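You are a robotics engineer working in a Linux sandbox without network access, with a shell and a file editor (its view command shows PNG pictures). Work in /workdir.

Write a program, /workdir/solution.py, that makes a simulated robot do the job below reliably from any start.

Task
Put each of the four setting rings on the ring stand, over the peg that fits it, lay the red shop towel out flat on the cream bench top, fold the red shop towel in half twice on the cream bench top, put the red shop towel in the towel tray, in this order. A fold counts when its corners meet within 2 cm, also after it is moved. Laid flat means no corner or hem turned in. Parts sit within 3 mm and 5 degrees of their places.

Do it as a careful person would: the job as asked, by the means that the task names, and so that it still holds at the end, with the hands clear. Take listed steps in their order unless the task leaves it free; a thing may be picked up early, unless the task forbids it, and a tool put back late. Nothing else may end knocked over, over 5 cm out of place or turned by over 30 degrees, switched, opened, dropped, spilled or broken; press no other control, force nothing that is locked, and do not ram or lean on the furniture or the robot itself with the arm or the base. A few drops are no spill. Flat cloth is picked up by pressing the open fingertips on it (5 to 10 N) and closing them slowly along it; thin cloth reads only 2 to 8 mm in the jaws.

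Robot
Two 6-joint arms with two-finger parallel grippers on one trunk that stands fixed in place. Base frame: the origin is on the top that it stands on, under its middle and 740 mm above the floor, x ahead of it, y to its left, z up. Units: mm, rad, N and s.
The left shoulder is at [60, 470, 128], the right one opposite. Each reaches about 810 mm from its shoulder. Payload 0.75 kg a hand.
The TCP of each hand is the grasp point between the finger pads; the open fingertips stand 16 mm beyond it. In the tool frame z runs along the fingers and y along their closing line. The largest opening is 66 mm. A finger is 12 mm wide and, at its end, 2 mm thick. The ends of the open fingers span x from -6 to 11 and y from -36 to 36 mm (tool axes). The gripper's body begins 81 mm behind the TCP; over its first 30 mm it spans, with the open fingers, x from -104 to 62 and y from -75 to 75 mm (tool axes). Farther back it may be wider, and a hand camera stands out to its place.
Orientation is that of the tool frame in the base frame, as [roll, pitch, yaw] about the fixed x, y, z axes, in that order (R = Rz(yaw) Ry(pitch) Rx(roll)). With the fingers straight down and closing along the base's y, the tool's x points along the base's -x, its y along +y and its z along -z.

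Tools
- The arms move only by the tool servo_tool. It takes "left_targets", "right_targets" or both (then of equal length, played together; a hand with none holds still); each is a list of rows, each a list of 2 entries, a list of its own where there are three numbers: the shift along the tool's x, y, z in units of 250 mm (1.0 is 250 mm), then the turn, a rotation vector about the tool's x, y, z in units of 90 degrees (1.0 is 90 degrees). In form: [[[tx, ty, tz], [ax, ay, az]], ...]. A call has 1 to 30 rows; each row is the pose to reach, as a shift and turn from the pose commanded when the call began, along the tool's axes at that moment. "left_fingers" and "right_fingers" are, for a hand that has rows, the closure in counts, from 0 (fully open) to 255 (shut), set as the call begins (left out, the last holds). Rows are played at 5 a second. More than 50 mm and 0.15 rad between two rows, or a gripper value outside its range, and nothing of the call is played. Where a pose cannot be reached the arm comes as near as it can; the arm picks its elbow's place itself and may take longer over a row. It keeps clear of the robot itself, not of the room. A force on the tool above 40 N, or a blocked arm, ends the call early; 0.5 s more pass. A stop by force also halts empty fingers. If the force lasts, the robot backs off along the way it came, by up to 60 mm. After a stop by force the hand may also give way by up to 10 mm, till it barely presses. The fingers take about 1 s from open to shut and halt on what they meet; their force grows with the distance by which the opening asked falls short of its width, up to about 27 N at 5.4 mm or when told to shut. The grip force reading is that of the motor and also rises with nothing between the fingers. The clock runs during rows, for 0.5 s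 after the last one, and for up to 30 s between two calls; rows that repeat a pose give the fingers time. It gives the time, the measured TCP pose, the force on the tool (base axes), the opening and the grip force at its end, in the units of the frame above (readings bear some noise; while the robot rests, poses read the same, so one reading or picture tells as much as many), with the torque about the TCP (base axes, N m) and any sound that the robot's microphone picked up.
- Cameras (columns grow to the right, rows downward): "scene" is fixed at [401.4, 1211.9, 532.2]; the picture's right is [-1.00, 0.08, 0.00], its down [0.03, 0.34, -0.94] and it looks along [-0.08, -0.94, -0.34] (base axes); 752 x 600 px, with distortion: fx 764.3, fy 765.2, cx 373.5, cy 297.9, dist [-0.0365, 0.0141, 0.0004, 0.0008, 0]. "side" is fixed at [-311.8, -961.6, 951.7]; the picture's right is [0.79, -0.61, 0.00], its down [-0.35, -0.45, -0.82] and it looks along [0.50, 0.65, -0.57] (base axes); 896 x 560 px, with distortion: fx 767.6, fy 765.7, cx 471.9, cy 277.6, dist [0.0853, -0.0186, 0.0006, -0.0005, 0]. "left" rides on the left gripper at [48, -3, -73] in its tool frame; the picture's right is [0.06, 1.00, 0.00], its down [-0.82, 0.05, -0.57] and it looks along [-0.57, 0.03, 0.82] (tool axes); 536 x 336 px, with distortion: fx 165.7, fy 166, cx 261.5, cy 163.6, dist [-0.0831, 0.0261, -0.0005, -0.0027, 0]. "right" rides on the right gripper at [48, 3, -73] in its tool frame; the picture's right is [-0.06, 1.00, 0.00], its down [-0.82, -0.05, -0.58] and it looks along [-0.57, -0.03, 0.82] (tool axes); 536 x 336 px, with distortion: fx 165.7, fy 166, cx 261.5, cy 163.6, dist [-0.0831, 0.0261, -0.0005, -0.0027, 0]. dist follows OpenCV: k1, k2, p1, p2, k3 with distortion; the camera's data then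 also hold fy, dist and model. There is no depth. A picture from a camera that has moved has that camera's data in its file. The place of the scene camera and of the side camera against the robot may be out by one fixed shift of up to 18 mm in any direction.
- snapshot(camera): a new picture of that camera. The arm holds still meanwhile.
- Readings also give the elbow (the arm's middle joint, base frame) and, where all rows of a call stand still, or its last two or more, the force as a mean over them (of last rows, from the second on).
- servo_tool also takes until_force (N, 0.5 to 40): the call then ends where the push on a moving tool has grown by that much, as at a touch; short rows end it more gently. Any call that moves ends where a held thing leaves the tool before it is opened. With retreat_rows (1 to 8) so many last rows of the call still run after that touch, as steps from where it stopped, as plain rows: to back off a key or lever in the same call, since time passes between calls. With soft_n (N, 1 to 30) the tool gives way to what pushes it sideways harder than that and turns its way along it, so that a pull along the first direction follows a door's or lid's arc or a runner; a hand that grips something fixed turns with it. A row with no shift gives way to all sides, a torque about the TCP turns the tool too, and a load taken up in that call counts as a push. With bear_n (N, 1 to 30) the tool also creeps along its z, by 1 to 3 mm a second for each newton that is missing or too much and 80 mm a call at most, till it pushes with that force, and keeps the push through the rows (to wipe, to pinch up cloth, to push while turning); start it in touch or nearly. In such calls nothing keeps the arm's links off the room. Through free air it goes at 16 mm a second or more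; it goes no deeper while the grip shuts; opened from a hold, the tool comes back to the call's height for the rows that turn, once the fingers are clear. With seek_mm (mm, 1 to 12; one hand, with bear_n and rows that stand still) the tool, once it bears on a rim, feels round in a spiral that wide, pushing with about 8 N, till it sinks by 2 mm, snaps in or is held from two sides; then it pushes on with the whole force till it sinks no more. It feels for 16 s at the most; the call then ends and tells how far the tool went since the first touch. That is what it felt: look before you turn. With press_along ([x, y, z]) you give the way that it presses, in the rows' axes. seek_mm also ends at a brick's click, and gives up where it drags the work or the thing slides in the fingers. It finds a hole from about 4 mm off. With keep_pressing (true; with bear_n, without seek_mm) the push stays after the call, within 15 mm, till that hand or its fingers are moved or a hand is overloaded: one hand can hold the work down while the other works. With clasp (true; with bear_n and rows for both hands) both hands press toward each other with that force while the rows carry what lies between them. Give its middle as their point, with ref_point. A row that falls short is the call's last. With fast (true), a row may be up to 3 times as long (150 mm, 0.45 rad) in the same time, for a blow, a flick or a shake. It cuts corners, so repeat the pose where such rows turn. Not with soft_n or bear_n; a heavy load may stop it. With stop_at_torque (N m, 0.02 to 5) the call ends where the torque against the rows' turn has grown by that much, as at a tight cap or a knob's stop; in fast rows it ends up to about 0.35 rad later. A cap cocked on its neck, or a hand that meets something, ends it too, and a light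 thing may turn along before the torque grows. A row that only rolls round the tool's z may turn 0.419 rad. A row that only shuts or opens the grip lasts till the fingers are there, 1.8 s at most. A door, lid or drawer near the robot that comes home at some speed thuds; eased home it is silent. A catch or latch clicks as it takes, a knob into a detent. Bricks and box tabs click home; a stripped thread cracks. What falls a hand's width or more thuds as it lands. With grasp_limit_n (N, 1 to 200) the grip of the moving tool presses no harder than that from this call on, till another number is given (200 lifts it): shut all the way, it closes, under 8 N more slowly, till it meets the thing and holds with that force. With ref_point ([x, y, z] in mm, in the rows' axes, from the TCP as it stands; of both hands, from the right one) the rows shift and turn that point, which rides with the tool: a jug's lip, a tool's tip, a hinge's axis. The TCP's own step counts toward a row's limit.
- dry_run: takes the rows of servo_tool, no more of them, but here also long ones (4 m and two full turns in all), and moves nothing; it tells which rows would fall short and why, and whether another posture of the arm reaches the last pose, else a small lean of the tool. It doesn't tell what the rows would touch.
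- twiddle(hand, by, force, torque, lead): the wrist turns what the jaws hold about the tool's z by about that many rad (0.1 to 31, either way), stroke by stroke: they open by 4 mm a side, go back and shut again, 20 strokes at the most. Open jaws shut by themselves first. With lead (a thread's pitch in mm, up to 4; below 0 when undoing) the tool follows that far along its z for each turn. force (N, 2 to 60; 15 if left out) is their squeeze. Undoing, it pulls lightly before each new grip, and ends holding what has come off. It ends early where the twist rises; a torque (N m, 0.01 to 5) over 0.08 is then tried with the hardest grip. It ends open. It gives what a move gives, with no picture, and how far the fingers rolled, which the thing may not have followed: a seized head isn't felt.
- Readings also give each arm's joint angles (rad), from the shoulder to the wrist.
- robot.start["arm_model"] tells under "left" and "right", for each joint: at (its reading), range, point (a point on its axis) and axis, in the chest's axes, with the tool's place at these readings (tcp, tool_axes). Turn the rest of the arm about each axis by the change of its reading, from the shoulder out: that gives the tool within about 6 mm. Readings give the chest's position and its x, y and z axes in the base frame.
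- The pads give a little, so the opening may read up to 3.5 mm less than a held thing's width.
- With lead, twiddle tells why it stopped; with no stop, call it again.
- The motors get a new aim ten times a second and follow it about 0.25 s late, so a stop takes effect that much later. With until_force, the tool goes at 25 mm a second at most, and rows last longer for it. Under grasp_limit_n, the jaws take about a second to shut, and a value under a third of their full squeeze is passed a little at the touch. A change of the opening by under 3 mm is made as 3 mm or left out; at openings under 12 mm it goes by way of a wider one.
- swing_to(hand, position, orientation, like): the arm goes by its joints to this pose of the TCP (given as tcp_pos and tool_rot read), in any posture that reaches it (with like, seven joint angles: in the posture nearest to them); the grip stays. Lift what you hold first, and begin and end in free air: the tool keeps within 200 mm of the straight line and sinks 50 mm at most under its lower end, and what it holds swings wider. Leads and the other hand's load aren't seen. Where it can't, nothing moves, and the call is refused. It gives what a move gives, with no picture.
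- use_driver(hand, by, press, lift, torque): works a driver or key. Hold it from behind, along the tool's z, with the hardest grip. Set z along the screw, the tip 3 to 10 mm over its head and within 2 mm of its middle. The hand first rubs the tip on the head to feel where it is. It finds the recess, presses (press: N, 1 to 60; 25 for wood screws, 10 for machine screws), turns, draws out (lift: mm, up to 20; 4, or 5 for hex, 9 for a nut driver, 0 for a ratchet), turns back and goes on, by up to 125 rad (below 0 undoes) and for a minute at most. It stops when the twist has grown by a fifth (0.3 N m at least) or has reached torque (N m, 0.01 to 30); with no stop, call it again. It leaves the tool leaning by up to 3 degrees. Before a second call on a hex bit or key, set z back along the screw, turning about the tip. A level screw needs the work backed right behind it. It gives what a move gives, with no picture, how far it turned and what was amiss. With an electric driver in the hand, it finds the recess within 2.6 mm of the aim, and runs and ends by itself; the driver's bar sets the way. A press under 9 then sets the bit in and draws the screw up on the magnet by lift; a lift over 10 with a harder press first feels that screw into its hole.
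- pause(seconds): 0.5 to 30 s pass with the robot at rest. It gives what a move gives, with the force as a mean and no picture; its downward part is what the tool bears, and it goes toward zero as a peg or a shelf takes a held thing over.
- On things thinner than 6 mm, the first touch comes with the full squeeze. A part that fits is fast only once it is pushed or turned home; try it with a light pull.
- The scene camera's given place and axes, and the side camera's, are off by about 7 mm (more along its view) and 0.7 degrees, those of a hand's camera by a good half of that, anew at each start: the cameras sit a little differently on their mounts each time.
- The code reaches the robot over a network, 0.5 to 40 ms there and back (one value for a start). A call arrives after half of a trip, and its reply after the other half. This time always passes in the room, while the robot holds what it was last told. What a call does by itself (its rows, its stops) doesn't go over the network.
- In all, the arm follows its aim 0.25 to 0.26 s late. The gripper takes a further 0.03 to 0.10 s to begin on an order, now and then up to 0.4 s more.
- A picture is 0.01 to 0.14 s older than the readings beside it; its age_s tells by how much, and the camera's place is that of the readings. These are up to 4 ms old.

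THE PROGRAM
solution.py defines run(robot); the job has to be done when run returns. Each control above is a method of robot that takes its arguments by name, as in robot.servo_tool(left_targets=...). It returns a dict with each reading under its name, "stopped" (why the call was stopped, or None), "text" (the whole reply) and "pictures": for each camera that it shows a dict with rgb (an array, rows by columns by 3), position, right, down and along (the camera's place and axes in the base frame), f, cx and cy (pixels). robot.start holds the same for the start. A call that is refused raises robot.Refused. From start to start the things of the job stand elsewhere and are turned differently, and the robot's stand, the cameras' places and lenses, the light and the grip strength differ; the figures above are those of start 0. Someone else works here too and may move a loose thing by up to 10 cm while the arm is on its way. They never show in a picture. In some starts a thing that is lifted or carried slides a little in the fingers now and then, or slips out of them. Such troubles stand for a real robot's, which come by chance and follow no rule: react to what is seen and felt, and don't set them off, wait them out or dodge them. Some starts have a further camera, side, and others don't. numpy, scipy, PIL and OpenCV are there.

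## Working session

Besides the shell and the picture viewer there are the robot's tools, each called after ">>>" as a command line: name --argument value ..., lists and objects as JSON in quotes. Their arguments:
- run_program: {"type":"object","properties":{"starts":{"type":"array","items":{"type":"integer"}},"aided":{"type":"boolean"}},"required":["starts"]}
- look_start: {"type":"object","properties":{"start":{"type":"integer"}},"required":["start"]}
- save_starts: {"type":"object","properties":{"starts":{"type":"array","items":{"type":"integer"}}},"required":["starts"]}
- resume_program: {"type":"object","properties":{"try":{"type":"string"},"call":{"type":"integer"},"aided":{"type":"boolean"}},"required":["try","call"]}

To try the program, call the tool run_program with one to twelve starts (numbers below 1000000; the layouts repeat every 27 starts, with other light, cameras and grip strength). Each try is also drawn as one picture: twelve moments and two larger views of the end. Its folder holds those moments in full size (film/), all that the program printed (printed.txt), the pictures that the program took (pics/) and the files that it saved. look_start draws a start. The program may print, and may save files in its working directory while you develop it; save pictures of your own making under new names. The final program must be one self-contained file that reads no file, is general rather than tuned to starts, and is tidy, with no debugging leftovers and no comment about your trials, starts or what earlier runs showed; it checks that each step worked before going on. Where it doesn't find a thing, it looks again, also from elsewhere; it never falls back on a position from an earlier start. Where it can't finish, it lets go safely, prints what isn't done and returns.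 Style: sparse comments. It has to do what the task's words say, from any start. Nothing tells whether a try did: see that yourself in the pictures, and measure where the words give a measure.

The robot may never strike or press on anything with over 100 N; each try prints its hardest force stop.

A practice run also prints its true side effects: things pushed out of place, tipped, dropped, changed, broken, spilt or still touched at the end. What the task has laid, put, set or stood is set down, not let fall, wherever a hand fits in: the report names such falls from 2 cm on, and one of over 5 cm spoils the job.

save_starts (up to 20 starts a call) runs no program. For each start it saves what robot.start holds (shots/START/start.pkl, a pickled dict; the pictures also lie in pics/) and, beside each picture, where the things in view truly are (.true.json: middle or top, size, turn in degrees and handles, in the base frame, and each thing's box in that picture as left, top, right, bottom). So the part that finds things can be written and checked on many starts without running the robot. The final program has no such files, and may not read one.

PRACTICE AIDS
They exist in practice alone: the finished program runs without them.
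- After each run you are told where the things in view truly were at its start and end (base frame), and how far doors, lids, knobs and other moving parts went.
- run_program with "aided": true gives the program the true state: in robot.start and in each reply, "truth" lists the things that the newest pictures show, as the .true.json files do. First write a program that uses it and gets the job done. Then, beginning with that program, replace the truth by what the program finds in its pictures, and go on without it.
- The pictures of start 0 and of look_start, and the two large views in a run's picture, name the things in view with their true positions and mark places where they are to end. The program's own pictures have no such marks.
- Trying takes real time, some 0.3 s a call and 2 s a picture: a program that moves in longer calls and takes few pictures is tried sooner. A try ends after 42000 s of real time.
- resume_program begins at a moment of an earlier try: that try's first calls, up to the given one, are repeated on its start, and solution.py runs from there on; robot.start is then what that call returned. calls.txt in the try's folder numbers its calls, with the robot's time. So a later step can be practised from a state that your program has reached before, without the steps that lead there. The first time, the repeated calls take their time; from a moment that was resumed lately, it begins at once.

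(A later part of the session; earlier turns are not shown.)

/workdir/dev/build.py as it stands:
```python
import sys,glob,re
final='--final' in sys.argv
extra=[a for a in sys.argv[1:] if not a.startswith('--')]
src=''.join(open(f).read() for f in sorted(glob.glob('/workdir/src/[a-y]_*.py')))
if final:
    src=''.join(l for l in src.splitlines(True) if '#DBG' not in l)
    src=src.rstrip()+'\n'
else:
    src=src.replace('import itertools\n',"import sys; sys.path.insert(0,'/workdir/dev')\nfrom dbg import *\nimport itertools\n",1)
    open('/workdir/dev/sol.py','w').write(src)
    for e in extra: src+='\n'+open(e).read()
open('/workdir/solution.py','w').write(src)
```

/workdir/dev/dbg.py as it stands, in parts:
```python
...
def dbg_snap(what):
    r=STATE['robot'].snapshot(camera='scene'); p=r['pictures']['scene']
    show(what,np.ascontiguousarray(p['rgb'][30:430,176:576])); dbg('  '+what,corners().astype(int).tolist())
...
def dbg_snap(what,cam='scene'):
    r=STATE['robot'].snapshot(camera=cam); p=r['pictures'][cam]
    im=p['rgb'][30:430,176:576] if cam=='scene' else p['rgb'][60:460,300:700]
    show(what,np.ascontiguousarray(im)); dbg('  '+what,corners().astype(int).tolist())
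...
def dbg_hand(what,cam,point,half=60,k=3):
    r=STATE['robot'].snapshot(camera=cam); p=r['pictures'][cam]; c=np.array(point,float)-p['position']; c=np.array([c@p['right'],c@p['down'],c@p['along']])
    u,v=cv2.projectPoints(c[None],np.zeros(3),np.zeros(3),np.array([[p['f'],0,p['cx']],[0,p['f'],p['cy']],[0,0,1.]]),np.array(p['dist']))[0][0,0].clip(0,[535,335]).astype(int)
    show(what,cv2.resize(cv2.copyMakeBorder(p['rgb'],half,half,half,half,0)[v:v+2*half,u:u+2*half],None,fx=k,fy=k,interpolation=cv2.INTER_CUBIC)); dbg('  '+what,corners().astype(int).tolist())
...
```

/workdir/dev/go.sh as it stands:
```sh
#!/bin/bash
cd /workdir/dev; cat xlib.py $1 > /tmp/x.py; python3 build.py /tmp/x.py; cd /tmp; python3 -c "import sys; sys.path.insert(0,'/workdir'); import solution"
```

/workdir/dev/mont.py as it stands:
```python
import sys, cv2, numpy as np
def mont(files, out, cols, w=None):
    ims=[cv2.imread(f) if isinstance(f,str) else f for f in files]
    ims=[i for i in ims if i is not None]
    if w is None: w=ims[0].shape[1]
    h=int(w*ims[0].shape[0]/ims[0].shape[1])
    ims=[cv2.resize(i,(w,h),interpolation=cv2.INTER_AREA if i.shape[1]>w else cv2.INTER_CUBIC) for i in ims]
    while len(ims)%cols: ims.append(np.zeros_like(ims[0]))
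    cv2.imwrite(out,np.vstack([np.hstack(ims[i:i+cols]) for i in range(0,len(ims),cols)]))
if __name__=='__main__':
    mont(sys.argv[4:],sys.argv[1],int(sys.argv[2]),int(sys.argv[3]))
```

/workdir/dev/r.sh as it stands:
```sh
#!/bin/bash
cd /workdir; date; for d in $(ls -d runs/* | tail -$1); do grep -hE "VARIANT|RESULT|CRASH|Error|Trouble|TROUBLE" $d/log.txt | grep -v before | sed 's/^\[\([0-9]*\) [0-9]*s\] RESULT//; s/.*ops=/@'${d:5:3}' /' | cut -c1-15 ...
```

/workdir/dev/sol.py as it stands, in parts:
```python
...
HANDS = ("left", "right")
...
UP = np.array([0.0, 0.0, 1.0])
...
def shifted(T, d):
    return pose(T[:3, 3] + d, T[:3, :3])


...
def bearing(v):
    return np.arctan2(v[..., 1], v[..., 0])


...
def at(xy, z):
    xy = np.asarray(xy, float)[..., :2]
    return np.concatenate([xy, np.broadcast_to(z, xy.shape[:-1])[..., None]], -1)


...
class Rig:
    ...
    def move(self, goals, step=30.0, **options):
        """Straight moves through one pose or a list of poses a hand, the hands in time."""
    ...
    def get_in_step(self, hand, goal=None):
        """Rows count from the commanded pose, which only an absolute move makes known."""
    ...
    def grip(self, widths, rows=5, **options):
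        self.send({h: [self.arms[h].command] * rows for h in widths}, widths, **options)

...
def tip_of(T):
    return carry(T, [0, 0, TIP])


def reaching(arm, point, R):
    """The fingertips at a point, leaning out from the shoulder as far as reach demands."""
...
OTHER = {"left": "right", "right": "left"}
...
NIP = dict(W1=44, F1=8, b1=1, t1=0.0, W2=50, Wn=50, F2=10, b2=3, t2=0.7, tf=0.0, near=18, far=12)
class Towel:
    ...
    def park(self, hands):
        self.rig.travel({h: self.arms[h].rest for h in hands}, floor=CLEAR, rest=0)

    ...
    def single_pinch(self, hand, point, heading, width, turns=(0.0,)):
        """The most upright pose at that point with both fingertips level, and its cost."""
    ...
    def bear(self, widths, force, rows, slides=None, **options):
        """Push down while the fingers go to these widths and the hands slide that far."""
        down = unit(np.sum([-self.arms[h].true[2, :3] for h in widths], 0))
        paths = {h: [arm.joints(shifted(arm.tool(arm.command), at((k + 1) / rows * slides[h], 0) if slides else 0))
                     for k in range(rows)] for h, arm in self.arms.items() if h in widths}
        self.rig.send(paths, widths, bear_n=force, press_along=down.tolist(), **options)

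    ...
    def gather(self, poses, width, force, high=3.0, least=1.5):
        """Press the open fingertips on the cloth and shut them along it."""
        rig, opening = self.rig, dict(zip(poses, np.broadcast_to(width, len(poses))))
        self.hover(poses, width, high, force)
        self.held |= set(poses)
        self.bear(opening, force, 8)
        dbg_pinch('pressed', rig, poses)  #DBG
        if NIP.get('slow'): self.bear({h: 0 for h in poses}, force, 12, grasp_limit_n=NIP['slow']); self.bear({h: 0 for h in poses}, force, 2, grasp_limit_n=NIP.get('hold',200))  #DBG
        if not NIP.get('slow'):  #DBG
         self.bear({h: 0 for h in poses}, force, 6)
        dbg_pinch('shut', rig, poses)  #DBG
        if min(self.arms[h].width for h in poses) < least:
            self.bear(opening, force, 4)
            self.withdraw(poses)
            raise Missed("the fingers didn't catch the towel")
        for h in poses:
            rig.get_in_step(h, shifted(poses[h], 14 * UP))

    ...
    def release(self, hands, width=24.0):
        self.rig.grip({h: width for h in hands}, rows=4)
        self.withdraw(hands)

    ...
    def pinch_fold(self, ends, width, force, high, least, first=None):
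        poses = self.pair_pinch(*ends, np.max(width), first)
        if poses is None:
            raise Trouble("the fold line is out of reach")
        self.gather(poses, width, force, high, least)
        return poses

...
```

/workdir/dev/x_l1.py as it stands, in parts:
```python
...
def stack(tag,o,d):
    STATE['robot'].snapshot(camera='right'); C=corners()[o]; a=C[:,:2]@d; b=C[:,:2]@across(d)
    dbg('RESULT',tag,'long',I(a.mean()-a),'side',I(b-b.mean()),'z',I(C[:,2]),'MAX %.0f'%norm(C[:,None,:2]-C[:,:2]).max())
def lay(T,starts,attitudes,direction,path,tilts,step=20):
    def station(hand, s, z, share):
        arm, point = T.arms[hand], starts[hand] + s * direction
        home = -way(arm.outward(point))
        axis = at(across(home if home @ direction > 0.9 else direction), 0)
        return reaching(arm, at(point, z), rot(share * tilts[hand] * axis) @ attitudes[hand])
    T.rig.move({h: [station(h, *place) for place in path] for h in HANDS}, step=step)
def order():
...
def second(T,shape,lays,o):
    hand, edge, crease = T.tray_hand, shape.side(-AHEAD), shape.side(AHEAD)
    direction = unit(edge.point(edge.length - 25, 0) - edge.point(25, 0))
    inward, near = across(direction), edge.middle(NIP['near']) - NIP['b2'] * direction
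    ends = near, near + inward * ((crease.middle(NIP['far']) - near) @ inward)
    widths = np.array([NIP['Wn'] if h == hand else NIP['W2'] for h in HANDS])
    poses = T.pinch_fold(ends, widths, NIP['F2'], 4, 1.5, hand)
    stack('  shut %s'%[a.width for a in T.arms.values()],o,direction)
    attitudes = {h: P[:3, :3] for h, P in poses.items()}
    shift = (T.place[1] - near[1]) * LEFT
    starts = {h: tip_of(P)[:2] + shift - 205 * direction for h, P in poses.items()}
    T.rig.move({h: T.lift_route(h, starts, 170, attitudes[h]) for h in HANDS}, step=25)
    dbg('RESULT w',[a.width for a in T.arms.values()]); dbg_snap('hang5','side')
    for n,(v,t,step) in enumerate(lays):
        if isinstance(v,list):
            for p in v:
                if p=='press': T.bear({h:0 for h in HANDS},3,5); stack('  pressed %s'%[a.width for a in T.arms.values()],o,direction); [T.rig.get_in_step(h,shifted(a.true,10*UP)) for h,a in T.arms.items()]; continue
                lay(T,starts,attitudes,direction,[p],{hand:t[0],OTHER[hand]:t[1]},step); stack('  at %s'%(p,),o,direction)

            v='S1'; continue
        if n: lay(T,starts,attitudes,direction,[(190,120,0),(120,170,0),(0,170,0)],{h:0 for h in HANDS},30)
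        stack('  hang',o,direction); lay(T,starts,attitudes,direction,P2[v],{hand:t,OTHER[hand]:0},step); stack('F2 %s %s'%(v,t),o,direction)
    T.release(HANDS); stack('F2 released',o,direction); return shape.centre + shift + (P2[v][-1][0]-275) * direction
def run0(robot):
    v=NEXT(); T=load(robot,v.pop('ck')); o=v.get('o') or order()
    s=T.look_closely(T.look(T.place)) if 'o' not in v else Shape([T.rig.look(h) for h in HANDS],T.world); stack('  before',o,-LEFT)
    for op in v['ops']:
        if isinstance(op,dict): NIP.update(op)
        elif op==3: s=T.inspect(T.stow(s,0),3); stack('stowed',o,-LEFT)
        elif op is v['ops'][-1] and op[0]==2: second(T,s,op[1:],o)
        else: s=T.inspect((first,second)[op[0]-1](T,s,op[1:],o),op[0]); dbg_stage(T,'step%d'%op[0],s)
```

```bash
cd /workdir && grep -h "shut [lr]" runs/095*/log.txt | cut -c11-120; python3 - <<'E'
import sys; sys.path.insert(0,'dev'); from ed import *
sub(F,[("        if NIP.get('slow'): self.bear({h: 0 for h in poses}, force, 12, grasp_limit_n=NIP['slow']); self.bear({h: 0 for h in poses}, force, 2, grasp_limit_n=NIP.get('hold',200))  #DBG\n        if not NIP.get('slow'):  #DBG\n         self.bear({h: 0 for h in poses}, force, 6)\n","        self.bear({h: NIP.get('gap', 0) for h in poses}, force, 6)\n")])
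E
dev/go.sh x_l1.py; P="(2,([(0,160,1.0),(110,120,1.0),(180,50,.9),(205,14,.5)],(1,0),30))"; cat > /tmp/queue.txt <<E
ck='079_start40/ck_276',o=[1,2,3,0],ops=[dict(gap=4,b2=3,Wn=46,W2=46,F2=5),$P]
ck='079_start40/ck_276',o=[1,2,3,0],ops=[dict(gap=6,b2=3,Wn=46,W2=46,F2=5),$P]
ck='079_start40/ck_276',o=[1,2,3,0],ops=[dict(gap=5,b2=3,Wn=46,W2=46,F2=9,near=26),$P]
E
```

```text
   shut left at [360.  33.] err [-1.6 -0.6  2. ] closing -0.6 lean 0.20 F 5.53 w 0.00
   shut right at [231.  33.] err [ 1.7 -2.4  2.9] closing 2.4 lean 0.00 F 5.96 w 4.20
```

>>> resume_program --try "079_start40" --call 276 --aided true

```text
start 40: the program ran to its end; ended at 420 s after 8 calls; force stops 0; side effects: shop towel is still touched; picture: runs/097_start40/film.png
truly, at the start (base frame, mm): ring stand middle [579.0, 304.0, 21.0], turned -146.0 degrees; tiny setting ring middle [404.0, -546.0, 8.0], turned -106.0 degrees; small setting ring middle [540.0, -369.0, 8.0], turned -37.0 degrees; middle setting ring middle [526.0, -223.0, 8.0], turned -151.0 degrees; large setting ring middle [652.0, -296.0, 8.0], turned -109.0 degrees; red shop towel middle [265.0, 337.0, 17.0], its own corners [[238.0, 333.0, 1.0], [201.0, 272.0, 7.0], [188.0, 291.0, 29.0], [381.0, 425.0, 1.0]], 24% lying open; cream bench top top [335.0, 30.0, 0.0], turned -90.0 degrees; towel tray top [320.0, -320.0, 4.0], turned -90.0 degrees; towel tray middle [320.0, -320.0, 15.0], turned -90.0 degrees
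truly, at the end (base frame, mm): ring stand middle [579.0, 304.0, 21.0], turned -146.0 degrees; tiny setting ring middle [404.0, -546.0, 8.0], turned -106.0 degrees; small setting ring middle [540.0, -369.0, 8.0], turned -37.0 degrees; middle setting ring middle [526.0, -223.0, 8.0], turned -151.0 degrees; large setting ring middle [652.0, -296.0, 8.0], turned -109.0 degrees; red shop towel middle [293.0, 35.0, 3.0], its own corners [[219.0, 175.0, 3.0], [216.0, -105.0, 1.0], [220.0, -107.0, 1.0], [222.0, 175.0, 1.0]], 47% lying open; cream bench top top [335.0, 30.0, 0.0], turned -90.0 degrees; towel tray top [320.0, -320.0, 4.0], turned -90.0 degrees; towel tray middle [320.0, -320.0, 15.0], turned -90.0 degrees
crash
```

>>> resume_program --try "079_start40" --call 276 --aided true

```text
start 40: the program ran to its end; ended at 423 s after 10 calls; force stops 0; side effects: shop towel is still touched; picture: runs/098_start40/film.png
truly, at the start (base frame, mm): ring stand middle [579.0, 304.0, 21.0], turned -146.0 degrees; tiny setting ring middle [404.0, -546.0, 8.0], turned -106.0 degrees; small setting ring middle [540.0, -369.0, 8.0], turned -37.0 degrees; middle setting ring middle [526.0, -223.0, 8.0], turned -151.0 degrees; large setting ring middle [652.0, -296.0, 8.0], turned -109.0 degrees; red shop towel middle [265.0, 337.0, 17.0], its own corners [[238.0, 333.0, 1.0], [201.0, 272.0, 7.0], [188.0, 291.0, 29.0], [381.0, 425.0, 1.0]], 24% lying open; cream bench top top [335.0, 30.0, 0.0], turned -90.0 degrees; towel tray top [320.0, -320.0, 4.0], turned -90.0 degrees; towel tray middle [320.0, -320.0, 15.0], turned -90.0 degrees
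truly, at the end (base frame, mm): ring stand middle [579.0, 304.0, 21.0], turned -146.0 degrees; tiny setting ring middle [404.0, -546.0, 8.0], turned -106.0 degrees; small setting ring middle [540.0, -369.0, 8.0], turned -37.0 degrees; middle setting ring middle [526.0, -223.0, 8.0], turned -151.0 degrees; large setting ring middle [652.0, -296.0, 8.0], turned -109.0 degrees; red shop towel middle [293.0, 37.0, 4.0], its own corners [[217.0, 177.0, 3.0], [215.0, -105.0, 1.0], [221.0, -107.0, 1.0], [221.0, 177.0, 1.0]], 47% lying open; cream bench top top [335.0, 30.0, 0.0], turned -90.0 degrees; towel tray top [320.0, -320.0, 4.0], turned -90.0 degrees; towel tray middle [320.0, -320.0, 15.0], turned -90.0 degrees
crash
```

>>> resume_program --try "079_start40" --call 276 --aided true

```text
start 40: the program ran to its end; ended at 420 s after 8 calls; force stops 0; side effects: shop towel is still touched; picture: runs/099_start40/film.png
truly, at the start (base frame, mm): ring stand middle [579.0, 304.0, 21.0], turned -146.0 degrees; tiny setting ring middle [404.0, -546.0, 8.0], turned -106.0 degrees; small setting ring middle [540.0, -369.0, 8.0], turned -37.0 degrees; middle setting ring middle [526.0, -223.0, 8.0], turned -151.0 degrees; large setting ring middle [652.0, -296.0, 8.0], turned -109.0 degrees; red shop towel middle [265.0, 337.0, 17.0], its own corners [[238.0, 333.0, 1.0], [201.0, 272.0, 7.0], [188.0, 291.0, 29.0], [381.0, 425.0, 1.0]], 24% lying open; cream bench top top [335.0, 30.0, 0.0], turned -90.0 degrees; towel tray top [320.0, -320.0, 4.0], turned -90.0 degrees; towel tray middle [320.0, -320.0, 15.0], turned -90.0 degrees
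truly, at the end (base frame, mm): ring stand middle [579.0, 304.0, 21.0], turned -146.0 degrees; tiny setting ring middle [404.0, -546.0, 8.0], turned -106.0 degrees; small setting ring middle [540.0, -369.0, 8.0], turned -37.0 degrees; middle setting ring middle [526.0, -223.0, 8.0], turned -151.0 degrees; large setting ring middle [652.0, -296.0, 8.0], turned -109.0 degrees; red shop towel middle [294.0, 37.0, 3.0], its own corners [[222.0, 178.0, 3.0], [214.0, -101.0, 1.0], [219.0, -105.0, 1.0], [225.0, 177.0, 1.0]], 47% lying open; cream bench top top [335.0, 30.0, 0.0], turned -90.0 degrees; towel tray top [320.0, -320.0, 4.0], turned -90.0 degrees; towel tray middle [320.0, -320.0, 15.0], turned -90.0 degrees
crash
```

```bash
cd /workdir && dev/r.sh 3 | grep -v "at (180\|at (205"
```

```text
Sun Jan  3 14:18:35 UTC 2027
@097 [dict(gap=4,b2=3,Wn=46,W2=46,F2=5),(2,([(0,160,1.0),(110,120,1.0),(180,50,.9),(205,14,.5)],(1,0),30))]
[284 420s] CRASH Traceback (most recent call last):
    raise Trouble(self.stopped)
<run_path>.Trouble: stopped in row 1 (left hand): the held thing left the tool; the commanded pose is now the measured one
@098 [dict(gap=6,b2=3,Wn=46,W2=46,F2=5),(2,([(0,160,1.0),(110,120,1.0),(180,50,.9),(205,14,.5)],(1,0),30))]
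[286 423s] CRASH Traceback (most recent call last):
    raise Trouble(self.stopped)
<run_path>.Trouble: stopped (right hand): the held thing left the tool; the commanded pose is now the measured one
@099 [dict(gap=5,b2=3,Wn=46,W2=46,F2=9,near=26),(2,([(0,160,1.0),(110,120,1.0),(180,50,.9),(205,14,.5)],(1,0),30))]
[284 420s] CRASH Traceback (most recent call last):
    raise Trouble(self.stopped)
<run_path>.Trouble: stopped in row 2 (left hand): the held thing left the tool; the commanded pose is now the measured one
```

```bash
cd /workdir && sed -i "s/NIP.get('gap', 0)/0/" src/f_towel.py; dev/go.sh x_l1.py; cat > /tmp/queue.txt <<'E'
ck='079_start40/ck_276',o=[1,2,3,0],ops=[dict(b2=4,Wn=44,W2=48,F2=7),(2,([(0,160,.9),(110,120,.9),(180,45,.5),(210,14,0),(240,5,0),'press',(220,110,0),(160,170,.5),(0,160,.9),(110,120,.9),(180,45,.9),(205,14,.5)],(1,0),30))]
ck='079_start40/ck_276',o=[1,2,3,0],ops=[dict(b2=4,Wn=44,W2=48,F2=7,near=34,far=8),(2,([(0,160,1.0),(110,120,1.0),(180,50,.9),(205,14,.5)],(1,0),30)),3]
E
```

```text
(no output)
```

>>> resume_program --try "079_start40" --call 276 --aided true

```text
start 40: the program ran to its end; ended at 455 s after 43 calls; force stops 0; side effects: none; picture: runs/100_start40/film.png
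truly, at the start (base frame, mm): ring stand middle [579.0, 304.0, 21.0], turned -146.0 degrees; tiny setting ring middle [404.0, -546.0, 8.0], turned -106.0 degrees; small setting ring middle [540.0, -369.0, 8.0], turned -37.0 degrees; middle setting ring middle [526.0, -223.0, 8.0], turned -151.0 degrees; large setting ring middle [652.0, -296.0, 8.0], turned -109.0 degrees; red shop towel middle [265.0, 337.0, 17.0], its own corners [[238.0, 333.0, 1.0], [201.0, 272.0, 7.0], [188.0, 291.0, 29.0], [381.0, 425.0, 1.0]], 24% lying open; cream bench top top [335.0, 30.0, 0.0], turned -90.0 degrees; towel tray top [320.0, -320.0, 4.0], turned -90.0 degrees; towel tray middle [320.0, -320.0, 15.0], turned -90.0 degrees
truly, at the end (base frame, mm): ring stand middle [579.0, 304.0, 21.0], turned -146.0 degrees; tiny setting ring middle [404.0, -546.0, 8.0], turned -106.0 degrees; small setting ring middle [540.0, -369.0, 8.0], turned -37.0 degrees; middle setting ring middle [526.0, -223.0, 8.0], turned -151.0 degrees; large setting ring middle [652.0, -296.0, 8.0], turned -109.0 degrees; red shop towel middle [298.0, 102.0, 6.0], its own corners [[217.0, 176.0, 1.0], [234.0, 172.0, 1.0], [239.0, 191.0, 2.0], [235.0, 189.0, 5.0]], 28% lying open; cream bench top top [335.0, 30.0, 0.0], turned -90.0 degrees; towel tray top [320.0, -320.0, 4.0], turned -90.0 degrees; towel tray middle [320.0, -320.0, 15.0], turned -90.0 degrees
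```

>>> resume_program --try "079_start40" --call 276 --aided true

```text
start 40: the program ran to its end; ended at 462 s after 37 calls; force stops 0; side effects: none; picture: runs/101_start40/film.png
truly, at the start (base frame, mm): ring stand middle [579.0, 304.0, 21.0], turned -146.0 degrees; tiny setting ring middle [404.0, -546.0, 8.0], turned -106.0 degrees; small setting ring middle [540.0, -369.0, 8.0], turned -37.0 degrees; middle setting ring middle [526.0, -223.0, 8.0], turned -151.0 degrees; large setting ring middle [652.0, -296.0, 8.0], turned -109.0 degrees; red shop towel middle [265.0, 337.0, 17.0], its own corners [[238.0, 333.0, 1.0], [201.0, 272.0, 7.0], [188.0, 291.0, 29.0], [381.0, 425.0, 1.0]], 24% lying open; cream bench top top [335.0, 30.0, 0.0], turned -90.0 degrees; towel tray top [320.0, -320.0, 4.0], turned -90.0 degrees; towel tray middle [320.0, -320.0, 15.0], turned -90.0 degrees
truly, at the end (base frame, mm): ring stand middle [579.0, 304.0, 21.0], turned -146.0 degrees; tiny setting ring middle [404.0, -546.0, 8.0], turned -106.0 degrees; small setting ring middle [540.0, -369.0, 8.0], turned -37.0 degrees; middle setting ring middle [526.0, -223.0, 8.0], turned -151.0 degrees; large setting ring middle [652.0, -296.0, 8.0], turned -109.0 degrees; red shop towel middle [296.0, 83.0, 3.0], its own corners [[221.0, 156.0, 6.0], [226.0, 155.0, 1.0], [226.0, 165.0, 4.0], [228.0, 163.0, 6.0]], 28% lying open; cream bench top top [335.0, 30.0, 0.0], turned -90.0 degrees; towel tray top [320.0, -320.0, 4.0], turned -90.0 degrees; towel tray middle [320.0, -320.0, 15.0], turned -90.0 degrees
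crash
```

```bash
cd /workdir && dev/r.sh 2 | grep -v "at (180\|at (205"
```

```text
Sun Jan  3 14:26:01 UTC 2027
@100 [dict(b2=4,Wn=44,W2=48,F2=7),(2,([(0,160,.9),(110,120,.9),(180,45,.5),(210,14,0),(240,5,0),'press',(220,110,0),(160,170,.5),(0,160,.9),(110,120,.
   shut [4.8, 3.3] long [-140,-143,141,142] side [-3,1,3,0] z [1,1,1,3] MAX 284
 w [4.8, 3.0]
   at (0, 160, 0.9) long [-14,-10,1,24] side [11,2,-4,-10] z [11,8,17,28] MAX 43
   at (110, 120, 0.9) long [-14,7,7,1] side [-2,8,3,-8] z [1,1,3,2] MAX 23
   at (210, 14, 0) long [-14,6,6,2] side [-2,7,1,-6] z [2,2,5,6] MAX 22
   at (240, 5, 0) long [-16,4,5,7] side [-4,5,0,0] z [2,2,4,6] MAX 23
   pressed [4.2, 2.7] long [-16,4,5,6] side [-4,4,0,-1] z [2,2,4,6] MAX 22
   at (220, 110, 0) long [-16,4,6,7] side [-4,5,0,0] z [1,1,3,4] MAX 23
   at (160, 170, 0.5) long [-7,1,0,6] side [8,1,-2,-7] z [29,15,19,29] MAX 20
   at (0, 160, 0.9) long [-13,-5,-1,18] side [16,2,-2,-15] z [14,6,12,29] MAX 44
   at (110, 120, 0.9) long [-11,9,8,-7] side [4,8,4,-15] z [1,1,3,2] MAX 28
 F2 released long [-10,9,7,-6] side [3,8,4,-14] z [1,2,5,1] MAX 27
@101 [dict(b2=4,Wn=44,W2=48,F2=7,near=34,far=8),(2,([(0,160,1.0),(110,120,1.0),(180,50,.9),(205,14,.5)],(1,0),30)),3]
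   shut [3.0, 3.9] long [-140,-141,140,140] side [-5,0,4,1] z [1,1,1,3] MAX 281
 w [3.0, 3.6]
   at (0, 160, 1.0) long [-5,-1,1,5] side [5,0,4,-8] z [1,1,1,6] MAX 16
   at (110, 120, 1.0) long [-10,4,5,0] side [2,1,4,-8] z [1,1,3,4] MAX 15
 F2 released long [-7,3,4,-1] side [2,1,3,-5] z [1,3,5,6] MAX 11
[313 462s] CRASH Traceback (most recent call last):
```

```bash
cd /workdir && tail -2 runs/101*/log.txt | cut -c1-200; grep -h "shut [lr]" runs/101*/log.txt | cut -c11-120; python3 - <<'E'
import sys; sys.path.insert(0,'dev'); from ed import *
sub('dev/x_l1.py',[("    poses = T.pinch_fold(ends, widths, NIP['F2'], 4, 1.5, hand)\n","""    if NIP.get('one'):
        poses={hand:T.single_pinch(hand,near,bearing(inward),NIP['Wn'])[1]}; T.park([OTHER[hand]]); T.gather(poses,NIP['Wn'],NIP['F2'],4)
    else: poses = T.pinch_fold(ends, widths, NIP['F2'], 4, 1.5, hand)
"""),("attitudes[h]) for h in HANDS}, step=25)","attitudes[h]) for h in poses}, step=25)"),("for place in path] for h in HANDS}","for place in path] for h in starts}"),
("T.release(HANDS); stack('F2","dbg_snap('down'); T.release(list(poses)); stack('F2"),("        elif op is v['ops'][-1] and op[0]==2: second(T,s,op[1:],o)\n","")])
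E
dev/go.sh x_l1.py; P="(2,([(0,170,1.0),(110,120,1.0),(180,50,.9),(205,14,.5)],(1,0),30))"; cat > /tmp/queue.txt <<E
ck='079_start40/ck_276',o=[1,2,3,0],ops=[dict(one=1,b2=3,Wn=46,F2=7,near=75),$P]
ck='079_start40/ck_276',o=[1,2,3,0],ops=[dict(one=1,b2=3,Wn=46,F2=7,near=55),$P]
ck='079_start40/ck_276',o=[1,2,3,0],ops=[dict(b2=3,Wn=46,W2=48,F2=7,near=42,far=8),$P]
E
```

```text
<run_path>.Missed: the fingers didn't catch the towel

   shut left at [364.  35.] err [-0.3  0.2  2.4] closing 0.2 lean 0.40 F 9.56 w 3.30
   shut right at [247.  35.] err [ 1.2 -1.7  2.4] closing 1.7 lean 0.00 F 8.17 w 3.90
   shut right at [293.  16.] err [1.8 1.2 2.4] closing 1.8 lean 0.25 F 8.27 w 0.00
```

>>> resume_program --try "079_start40" --call 276 --aided true

```text
start 40: the program ran to its end; ended at 442 s after 27 calls; force stops 0; side effects: none; picture: runs/102_start40/film.png
truly, at the start (base frame, mm): ring stand middle [579.0, 304.0, 21.0], turned -146.0 degrees; tiny setting ring middle [404.0, -546.0, 8.0], turned -106.0 degrees; small setting ring middle [540.0, -369.0, 8.0], turned -37.0 degrees; middle setting ring middle [526.0, -223.0, 8.0], turned -151.0 degrees; large setting ring middle [652.0, -296.0, 8.0], turned -109.0 degrees; red shop towel middle [265.0, 337.0, 17.0], its own corners [[238.0, 333.0, 1.0], [201.0, 272.0, 7.0], [188.0, 291.0, 29.0], [381.0, 425.0, 1.0]], 24% lying open; cream bench top top [335.0, 30.0, 0.0], turned -90.0 degrees; towel tray top [320.0, -320.0, 4.0], turned -90.0 degrees; towel tray middle [320.0, -320.0, 15.0], turned -90.0 degrees
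truly, at the end (base frame, mm): ring stand middle [579.0, 304.0, 21.0], turned -146.0 degrees; tiny setting ring middle [404.0, -546.0, 8.0], turned -106.0 degrees; small setting ring middle [540.0, -369.0, 8.0], turned -37.0 degrees; middle setting ring middle [526.0, -223.0, 8.0], turned -151.0 degrees; large setting ring middle [652.0, -296.0, 8.0], turned -109.0 degrees; red shop towel middle [297.0, 102.0, 10.0], its own corners [[237.0, 184.0, 4.0], [274.0, 176.0, 1.0], [215.0, 172.0, 1.0], [223.0, 175.0, 3.0]], 25% lying open; cream bench top top [335.0, 30.0, 0.0], turned -90.0 degrees; towel tray top [320.0, -320.0, 4.0], turned -90.0 degrees; towel tray middle [320.0, -320.0, 15.0], turned -90.0 degrees
```

>>> resume_program --try "079_start40" --call 276 --aided true

```text
start 40: the program ran to its end; ended at 446 s after 27 calls; force stops 0; side effects: none; picture: runs/103_start40/film.png
truly, at the start (base frame, mm): ring stand middle [579.0, 304.0, 21.0], turned -146.0 degrees; tiny setting ring middle [404.0, -546.0, 8.0], turned -106.0 degrees; small setting ring middle [540.0, -369.0, 8.0], turned -37.0 degrees; middle setting ring middle [526.0, -223.0, 8.0], turned -151.0 degrees; large setting ring middle [652.0, -296.0, 8.0], turned -109.0 degrees; red shop towel middle [265.0, 337.0, 17.0], its own corners [[238.0, 333.0, 1.0], [201.0, 272.0, 7.0], [188.0, 291.0, 29.0], [381.0, 425.0, 1.0]], 24% lying open; cream bench top top [335.0, 30.0, 0.0], turned -90.0 degrees; towel tray top [320.0, -320.0, 4.0], turned -90.0 degrees; towel tray middle [320.0, -320.0, 15.0], turned -90.0 degrees
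truly, at the end (base frame, mm): ring stand middle [579.0, 304.0, 21.0], turned -146.0 degrees; tiny setting ring middle [404.0, -546.0, 8.0], turned -106.0 degrees; small setting ring middle [540.0, -369.0, 8.0], turned -37.0 degrees; middle setting ring middle [526.0, -223.0, 8.0], turned -151.0 degrees; large setting ring middle [652.0, -296.0, 8.0], turned -109.0 degrees; red shop towel middle [280.0, 105.0, 12.0], its own corners [[200.0, 170.0, 4.0], [201.0, 162.0, 1.0], [205.0, 175.0, 2.0], [217.0, 179.0, 4.0]], 24% lying open; cream bench top top [335.0, 30.0, 0.0], turned -90.0 degrees; towel tray top [320.0, -320.0, 4.0], turned -90.0 degrees; towel tray middle [320.0, -320.0, 15.0], turned -90.0 degrees
```

>>> resume_program --try "079_start40" --call 276 --aided true

```text
start 40: the program ran to its end; ended at 432 s after 17 calls; force stops 0; side effects: shop towel is still touched; picture: runs/104_start40/film.png
truly, at the start (base frame, mm): ring stand middle [579.0, 304.0, 21.0], turned -146.0 degrees; tiny setting ring middle [404.0, -546.0, 8.0], turned -106.0 degrees; small setting ring middle [540.0, -369.0, 8.0], turned -37.0 degrees; middle setting ring middle [526.0, -223.0, 8.0], turned -151.0 degrees; large setting ring middle [652.0, -296.0, 8.0], turned -109.0 degrees; red shop towel middle [265.0, 337.0, 17.0], its own corners [[238.0, 333.0, 1.0], [201.0, 272.0, 7.0], [188.0, 291.0, 29.0], [381.0, 425.0, 1.0]], 24% lying open; cream bench top top [335.0, 30.0, 0.0], turned -90.0 degrees; towel tray top [320.0, -320.0, 4.0], turned -90.0 degrees; towel tray middle [320.0, -320.0, 15.0], turned -90.0 degrees
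truly, at the end (base frame, mm): ring stand middle [579.0, 304.0, 21.0], turned -146.0 degrees; tiny setting ring middle [404.0, -546.0, 8.0], turned -106.0 degrees; small setting ring middle [540.0, -369.0, 8.0], turned -37.0 degrees; middle setting ring middle [526.0, -223.0, 8.0], turned -151.0 degrees; large setting ring middle [652.0, -296.0, 8.0], turned -109.0 degrees; red shop towel middle [301.0, 151.0, 57.0], its own corners [[241.0, 207.0, 4.0], [277.0, 182.0, 1.0], [239.0, 206.0, 1.0], [250.0, 212.0, 3.0]], 14% lying open; cream bench top top [335.0, 30.0, 0.0], turned -90.0 degrees; towel tray top [320.0, -320.0, 4.0], turned -90.0 degrees
crash
```

```bash
cd /workdir && dev/r.sh 3 | grep -v "at (180\|at (205"; python3 dev/mont.py /tmp/m.png 3 360 $(for d in runs/10[234]*; do echo $d/*hang5.png $d/*down.png $(ls $d/*shape.png | tail -1); done)
```

```text
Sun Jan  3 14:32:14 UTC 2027
@102 [dict(one=1,b2=3,Wn=46,F2=7,near=75),(2,([(0,170,1.0),(110,120,1.0),(180,50,.9),(205,14,.5)],(1,0),30))]
   shut [66.0, 2.4] long [-133,-137,134,136] side [-5,1,4,0] z [1,1,1,3] MAX 272
 w [66.0, 2.4]
   at (0, 170, 1.0) long [-10,-14,4,20] side [31,-27,-16,12] z [10,21,23,23] MAX 58
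   at (110, 120, 1.0) long [2,-8,-3,10] side [36,-22,-15,1] z [1,1,4,1] MAX 59
 F2 released long [-1,-5,-2,7] side [37,-22,-14,0] z [1,1,3,4] MAX 59
@103 [dict(one=1,b2=3,Wn=46,F2=7,near=55),(2,([(0,170,1.0),(110,120,1.0),(180,50,.9),(205,14,.5)],(1,0),30))]
   shut [66.0, 3.6] long [-138,-140,139,140] side [-2,5,1,-3] z [1,1,1,3] MAX 280
 w [66.0, 3.6]
   at (0, 170, 1.0) long [-2,1,-1,2] side [-3,-4,10,-4] z [24,21,22,30] MAX 14
   at (110, 120, 1.0) long [-9,4,9,-4] side [-5,-1,12,-6] z [1,1,1,2] MAX 25
 F2 released long [-9,4,7,-1] side [-5,-1,11,-6] z [1,2,4,4] MAX 23
@104 [dict(b2=3,Wn=46,W2=48,F2=7,near=42,far=8),(2,([(0,170,1.0),(110,120,1.0),(180,50,.9),(205,14,.5)],(1,0),30))]
   shut [3.3, 3.0] long [-140,-141,140,141] side [-10,-5,7,7] z [1,1,1,3] MAX 283
 w [3.3, 3.0]
   at (0, 170, 1.0) long [-18,-12,7,22] side [26,-15,-3,-8] z [6,6,5,15] MAX 53
   at (110, 120, 1.0) long [-20,4,10,5] side [25,-13,-2,-11] z [1,1,3,4] MAX 45
[293 432s] CRASH Traceback (most recent call last):[ WARN:0@0.029] global loadsave.cpp:275 findDecoder imread_('runs/104_start40/*down.png'): can't open/read file: check file path/integrity
```

View /tmp/m.png

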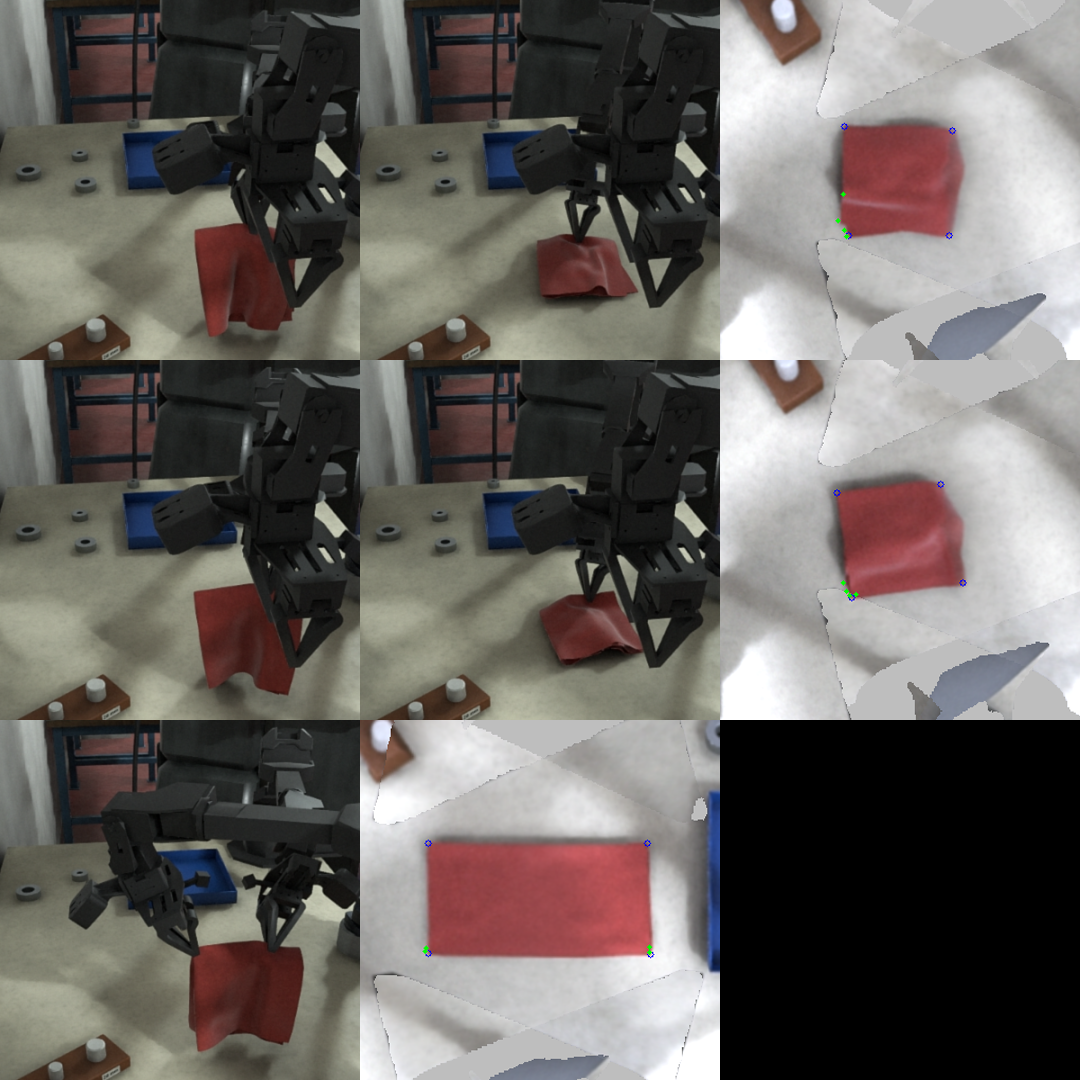

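```bash
cd /workdir && tail -2 runs/104*/log.txt | cut -c1-200; P="(2,([(0,170,1.0),(110,120,1.0),(180,50,.9),(205,14,.5)],(0.85,0),30))"; cat > /tmp/queue.txt <<E
ck='079_start40/ck_276',o=[1,2,3,0],ops=[dict(b2=5,Wn=46,W2=48,F2=7,near=30,far=9),$P,3]
ck='079_start40/ck_276',o=[1,2,3,0],ops=[dict(b2=1,Wn=46,W2=48,F2=7,near=30,far=9),$P,3]
ck='079_start40/ck_276',o=[1,2,3,0],ops=[dict(b2=3,Wn=44,W2=48,F2=7,near=26,far=9),$P,3]
ck='079_start40/ck_276',o=[1,2,3,0],ops=[dict(b2=3,Wn=44,W2=48,F2=7,near=10,far=9),$P,3]
E
```

```text
<run_path>.Refusal: the wrist can't follow that way
```

>>> resume_program --try "079_start40" --call 276 --aided true

```text
start 40: the program ran to its end; ended at 476 s after 50 calls; force stops 0; side effects: none; picture: runs/105_start40/film.png
truly, at the start (base frame, mm): ring stand middle [579.0, 304.0, 21.0], turned -146.0 degrees; tiny setting ring middle [404.0, -546.0, 8.0], turned -106.0 degrees; small setting ring middle [540.0, -369.0, 8.0], turned -37.0 degrees; middle setting ring middle [526.0, -223.0, 8.0], turned -151.0 degrees; large setting ring middle [652.0, -296.0, 8.0], turned -109.0 degrees; red shop towel middle [265.0, 337.0, 17.0], its own corners [[238.0, 333.0, 1.0], [201.0, 272.0, 7.0], [188.0, 291.0, 29.0], [381.0, 425.0, 1.0]], 24% lying open; cream bench top top [335.0, 30.0, 0.0], turned -90.0 degrees; towel tray top [320.0, -320.0, 4.0], turned -90.0 degrees; towel tray middle [320.0, -320.0, 15.0], turned -90.0 degrees
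truly, at the end (base frame, mm): ring stand middle [579.0, 304.0, 21.0], turned -146.0 degrees; tiny setting ring middle [404.0, -546.0, 8.0], turned -106.0 degrees; small setting ring middle [540.0, -369.0, 8.0], turned -37.0 degrees; middle setting ring middle [526.0, -223.0, 8.0], turned -151.0 degrees; large setting ring middle [652.0, -296.0, 8.0], turned -109.0 degrees; red shop towel middle [316.0, -323.0, 8.0], its own corners [[236.0, -252.0, 11.0], [242.0, -252.0, 5.0], [242.0, -245.0, 7.0], [242.0, -246.0, 10.0]], 27% lying open; cream bench top top [335.0, 30.0, 0.0], turned -90.0 degrees; towel tray top [320.0, -320.0, 4.0], turned -90.0 degrees; towel tray middle [320.0, -320.0, 15.0], turned -90.0 degrees
```

>>> resume_program --try "079_start40" --call 276 --aided true

```text
start 40: the program ran to its end; ended at 485 s after 50 calls; force stops 0; side effects: none; picture: runs/106_start40/film.png
truly, at the start (base frame, mm): ring stand middle [579.0, 304.0, 21.0], turned -146.0 degrees; tiny setting ring middle [404.0, -546.0, 8.0], turned -106.0 degrees; small setting ring middle [540.0, -369.0, 8.0], turned -37.0 degrees; middle setting ring middle [526.0, -223.0, 8.0], turned -151.0 degrees; large setting ring middle [652.0, -296.0, 8.0], turned -109.0 degrees; red shop towel middle [265.0, 337.0, 17.0], its own corners [[238.0, 333.0, 1.0], [201.0, 272.0, 7.0], [188.0, 291.0, 29.0], [381.0, 425.0, 1.0]], 24% lying open; cream bench top top [335.0, 30.0, 0.0], turned -90.0 degrees; towel tray top [320.0, -320.0, 4.0], turned -90.0 degrees; towel tray middle [320.0, -320.0, 15.0], turned -90.0 degrees
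truly, at the end (base frame, mm): ring stand middle [579.0, 304.0, 21.0], turned -146.0 degrees; tiny setting ring middle [404.0, -546.0, 8.0], turned -106.0 degrees; small setting ring middle [540.0, -369.0, 8.0], turned -37.0 degrees; middle setting ring middle [526.0, -223.0, 8.0], turned -151.0 degrees; large setting ring middle [652.0, -296.0, 8.0], turned -109.0 degrees; red shop towel middle [312.0, -321.0, 8.0], its own corners [[220.0, -267.0, 6.0], [236.0, -257.0, 5.0], [236.0, -243.0, 7.0], [236.0, -246.0, 11.0]], 28% lying open; cream bench top top [335.0, 30.0, 0.0], turned -90.0 degrees; towel tray top [320.0, -320.0, 4.0], turned -90.0 degrees; towel tray middle [320.0, -320.0, 15.0], turned -90.0 degrees
```

>>> resume_program --try "079_start40" --call 276 --aided true

```text
start 40: the program ran to its end; ended at 484 s after 48 calls; force stops 0; side effects: none; picture: runs/107_start40/film.png
truly, at the start (base frame, mm): ring stand middle [579.0, 304.0, 21.0], turned -146.0 degrees; tiny setting ring middle [404.0, -546.0, 8.0], turned -106.0 degrees; small setting ring middle [540.0, -369.0, 8.0], turned -37.0 degrees; middle setting ring middle [526.0, -223.0, 8.0], turned -151.0 degrees; large setting ring middle [652.0, -296.0, 8.0], turned -109.0 degrees; red shop towel middle [265.0, 337.0, 17.0], its own corners [[238.0, 333.0, 1.0], [201.0, 272.0, 7.0], [188.0, 291.0, 29.0], [381.0, 425.0, 1.0]], 24% lying open; cream bench top top [335.0, 30.0, 0.0], turned -90.0 degrees; towel tray top [320.0, -320.0, 4.0], turned -90.0 degrees; towel tray middle [320.0, -320.0, 15.0], turned -90.0 degrees
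truly, at the end (base frame, mm): ring stand middle [579.0, 304.0, 21.0], turned -146.0 degrees; tiny setting ring middle [404.0, -546.0, 8.0], turned -106.0 degrees; small setting ring middle [540.0, -369.0, 8.0], turned -37.0 degrees; middle setting ring middle [526.0, -223.0, 8.0], turned -151.0 degrees; large setting ring middle [652.0, -296.0, 8.0], turned -109.0 degrees; red shop towel middle [319.0, -324.0, 8.0], its own corners [[234.0, -259.0, 6.0], [245.0, -256.0, 5.0], [261.0, -234.0, 5.0], [257.0, -236.0, 10.0]], 29% lying open; cream bench top top [335.0, 30.0, 0.0], turned -90.0 degrees; towel tray top [320.0, -320.0, 4.0], turned -90.0 degrees; towel tray middle [320.0, -320.0, 15.0], turned -90.0 degrees
```

>>> resume_program --try "079_start40" --call 276 --aided true

```text
start 40: the program ran to its end; ended at 479 s after 50 calls; force stops 0; side effects: none; picture: runs/108_start40/film.png
truly, at the start (base frame, mm): ring stand middle [579.0, 304.0, 21.0], turned -146.0 degrees; tiny setting ring middle [404.0, -546.0, 8.0], turned -106.0 degrees; small setting ring middle [540.0, -369.0, 8.0], turned -37.0 degrees; middle setting ring middle [526.0, -223.0, 8.0], turned -151.0 degrees; large setting ring middle [652.0, -296.0, 8.0], turned -109.0 degrees; red shop towel middle [265.0, 337.0, 17.0], its own corners [[238.0, 333.0, 1.0], [201.0, 272.0, 7.0], [188.0, 291.0, 29.0], [381.0, 425.0, 1.0]], 24% lying open; cream bench top top [335.0, 30.0, 0.0], turned -90.0 degrees; towel tray top [320.0, -320.0, 4.0], turned -90.0 degrees; towel tray middle [320.0, -320.0, 15.0], turned -90.0 degrees
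truly, at the end (base frame, mm): ring stand middle [579.0, 304.0, 21.0], turned -146.0 degrees; tiny setting ring middle [404.0, -546.0, 8.0], turned -106.0 degrees; small setting ring middle [540.0, -369.0, 8.0], turned -37.0 degrees; middle setting ring middle [526.0, -223.0, 8.0], turned -151.0 degrees; large setting ring middle [652.0, -296.0, 8.0], turned -109.0 degrees; red shop towel middle [325.0, -315.0, 10.0], its own corners [[217.0, -274.0, 6.0], [235.0, -263.0, 8.0], [311.0, -206.0, 21.0], [304.0, -208.0, 22.0]], 32% lying open; cream bench top top [335.0, 30.0, 0.0], turned -90.0 degrees; towel tray top [320.0, -320.0, 4.0], turned -90.0 degrees; towel tray middle [320.0, -320.0, 15.0], turned -90.0 degrees
```

```bash
cd /workdir && dev/r.sh 4 | grep -v "at (180\|at (205\|at (110\|^ w"
```

```text
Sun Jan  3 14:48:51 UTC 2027
@105 [dict(b2=5,Wn=46,W2=48,F2=7,near=30,far=9),(2,([(0,170,1.0),(110,120,1.0),(180,50,.9),(205,14,.5)],(0.85,0),30)),3]
   shut [3.3, 4.2] long [-141,-142,141,141] side [-5,0,4,1] z [1,1,1,3] MAX 283
   at (0, 170, 1.0) long [-14,-6,7,13] side [9,-2,3,-10] z [17,18,23,31] MAX 34
 F2 released long [-6,4,3,-2] side [3,3,2,-9] z [1,3,5,6] MAX 13
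 stowed long [-3,4,3,-3] side [2,2,2,-4] z [5,7,10,11] MAX 9
@106 [dict(b2=1,Wn=46,W2=48,F2=7,near=30,far=9),(2,([(0,170,1.0),(110,120,1.0),(180,50,.9),(205,14,.5)],(0.85,0),30)),3]
   shut [3.6, 2.1] long [-137,-139,139,138] side [-4,0,4,1] z [1,1,1,3] MAX 278
   at (0, 170, 1.0) long [-22,-8,8,22] side [12,0,6,-17] z [21,22,27,49] MAX 52
 F2 released long [-7,8,6,-7] side [4,6,6,-15] z [1,2,5,2] MAX 26
 stowed long [-4,10,7,-14] side [4,4,4,-12] z [5,7,11,6] MAX 29
@107 [dict(b2=3,Wn=44,W2=48,F2=7,near=26,far=9),(2,([(0,170,1.0),(110,120,1.0),(180,50,.9),(205,14,.5)],(0.85,0),30)),3]
   shut [3.3, 2.7] long [-137,-143,140,141] side [-5,-1,4,2] z [1,1,1,3] MAX 284
   at (0, 170, 1.0) long [-16,-6,8,13] side [8,7,5,-20] z [9,1,8,28] MAX 41
 F2 released long [-15,10,9,-5] side [-5,12,6,-14] z [1,1,4,2] MAX 30
 stowed long [-10,12,10,-13] side [-4,12,8,-15] z [5,5,10,6] MAX 37
@108 [dict(b2=3,Wn=44,W2=48,F2=7,near=10,far=9),(2,([(0,170,1.0),(110,120,1.0),(180,50,.9),(205,14,.5)],(0.85,0),30)),3]
   shut [3.6, 2.4] long [-141,-145,143,143] side [-3,3,1,-1] z [1,1,1,3] MAX 288
   at (0, 170, 1.0) long [8,-49,13,29] side [-29,25,53,-48] z [13,1,1,26] MAX 107
 F2 released long [-3,-30,34,-1] side [-45,63,39,-58] z [1,1,1,2] MAX 124
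 stowed long [-25,32,30,-36] side [-32,44,37,-50] z [8,21,22,6] MAX 116
```

```bash
cd /workdir && python3 - <<'E'
import sys; sys.path.insert(0,'dev'); from ed import *
sub('dev/x_l1.py',[("    attitudes = {h: P[:3, :3]","""    for hs,up,w,f in NIP.get('again',[]):
        hs=[dict(l='left',r='right')[c] for c in hs]
        T.rig.move({h:shifted(P,up*UP) for h,P in poses.items()},step=10)
        T.rig.grip({h:w for h in hs},rows=3); T.rig.move({h:shifted(poses[h],7*UP) for h in hs},step=8)
        T.bear({h:w for h in hs},f,5); dbg_hand('open','right',tip_of(T.arms['right'].true),60,3); T.bear({h:0 for h in hs},f,6)
        for h in hs: T.rig.get_in_step(h,shifted(poses[h],10*UP))
        dbg_hand('again','right',tip_of(T.arms['right'].true),60,3); stack('  again %s'%[a.width for a in T.arms.values()],o,direction)
    attitudes = {h: P[:3, :3]"""),
("        return reaching(arm, at(point, z), rot","        return reaching(arm, at(point, z+(NIP.get('dz',0) if hand=='left' and z>30 else 0)), rot")])
E
dev/go.sh x_l1.py; P="(2,([(0,150,1.0),(110,100,1.0),(180,45,.9),(205,14,.5)],(0.85,0),30))"; cat > /tmp/queue.txt <<E
ck='079_start40/ck_276',o=[1,2,3,0],ops=[dict(b2=4,Wn=46,W2=48,F2=7,near=26,far=10,dz=18,again=[('r',22,36,4)]),$P]
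ck='079_start40/ck_276',o=[1,2,3,0],ops=[dict(b2=4,Wn=46,W2=48,F2=7,near=26,far=10,again=[('lr',8,50,6)]),$P]
ck='079_start40/ck_276',o=[1,2,3,0],ops=[dict(b2=4,Wn=46,W2=48,F2=7,near=26,far=10,dz=8,again=[('r',12,24,4)]),$P]
E
```

```text
(no output)
```

>>> resume_program --try "079_start40" --call 276 --aided true

```text
start 40: the program ran to its end; ended at 450 s after 38 calls; force stops 0; side effects: none; picture: runs/109_start40/film.png
truly, at the start (base frame, mm): ring stand middle [579.0, 304.0, 21.0], turned -146.0 degrees; tiny setting ring middle [404.0, -546.0, 8.0], turned -106.0 degrees; small setting ring middle [540.0, -369.0, 8.0], turned -37.0 degrees; middle setting ring middle [526.0, -223.0, 8.0], turned -151.0 degrees; large setting ring middle [652.0, -296.0, 8.0], turned -109.0 degrees; red shop towel middle [265.0, 337.0, 17.0], its own corners [[238.0, 333.0, 1.0], [201.0, 272.0, 7.0], [188.0, 291.0, 29.0], [381.0, 425.0, 1.0]], 24% lying open; cream bench top top [335.0, 30.0, 0.0], turned -90.0 degrees; towel tray top [320.0, -320.0, 4.0], turned -90.0 degrees; towel tray middle [320.0, -320.0, 15.0], turned -90.0 degrees
truly, at the end (base frame, mm): ring stand middle [579.0, 304.0, 21.0], turned -146.0 degrees; tiny setting ring middle [404.0, -546.0, 8.0], turned -106.0 degrees; small setting ring middle [540.0, -369.0, 8.0], turned -37.0 degrees; middle setting ring middle [526.0, -223.0, 8.0], turned -151.0 degrees; large setting ring middle [652.0, -296.0, 8.0], turned -109.0 degrees; red shop towel middle [292.0, 88.0, 5.0], its own corners [[213.0, 163.0, 7.0], [222.0, 156.0, 1.0], [219.0, 167.0, 3.0], [214.0, 160.0, 5.0]], 27% lying open; cream bench top top [335.0, 30.0, 0.0], turned -90.0 degrees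; towel tray top [320.0, -320.0, 4.0], turned -90.0 degrees; towel tray middle [320.0, -320.0, 15.0], turned -90.0 degrees
```

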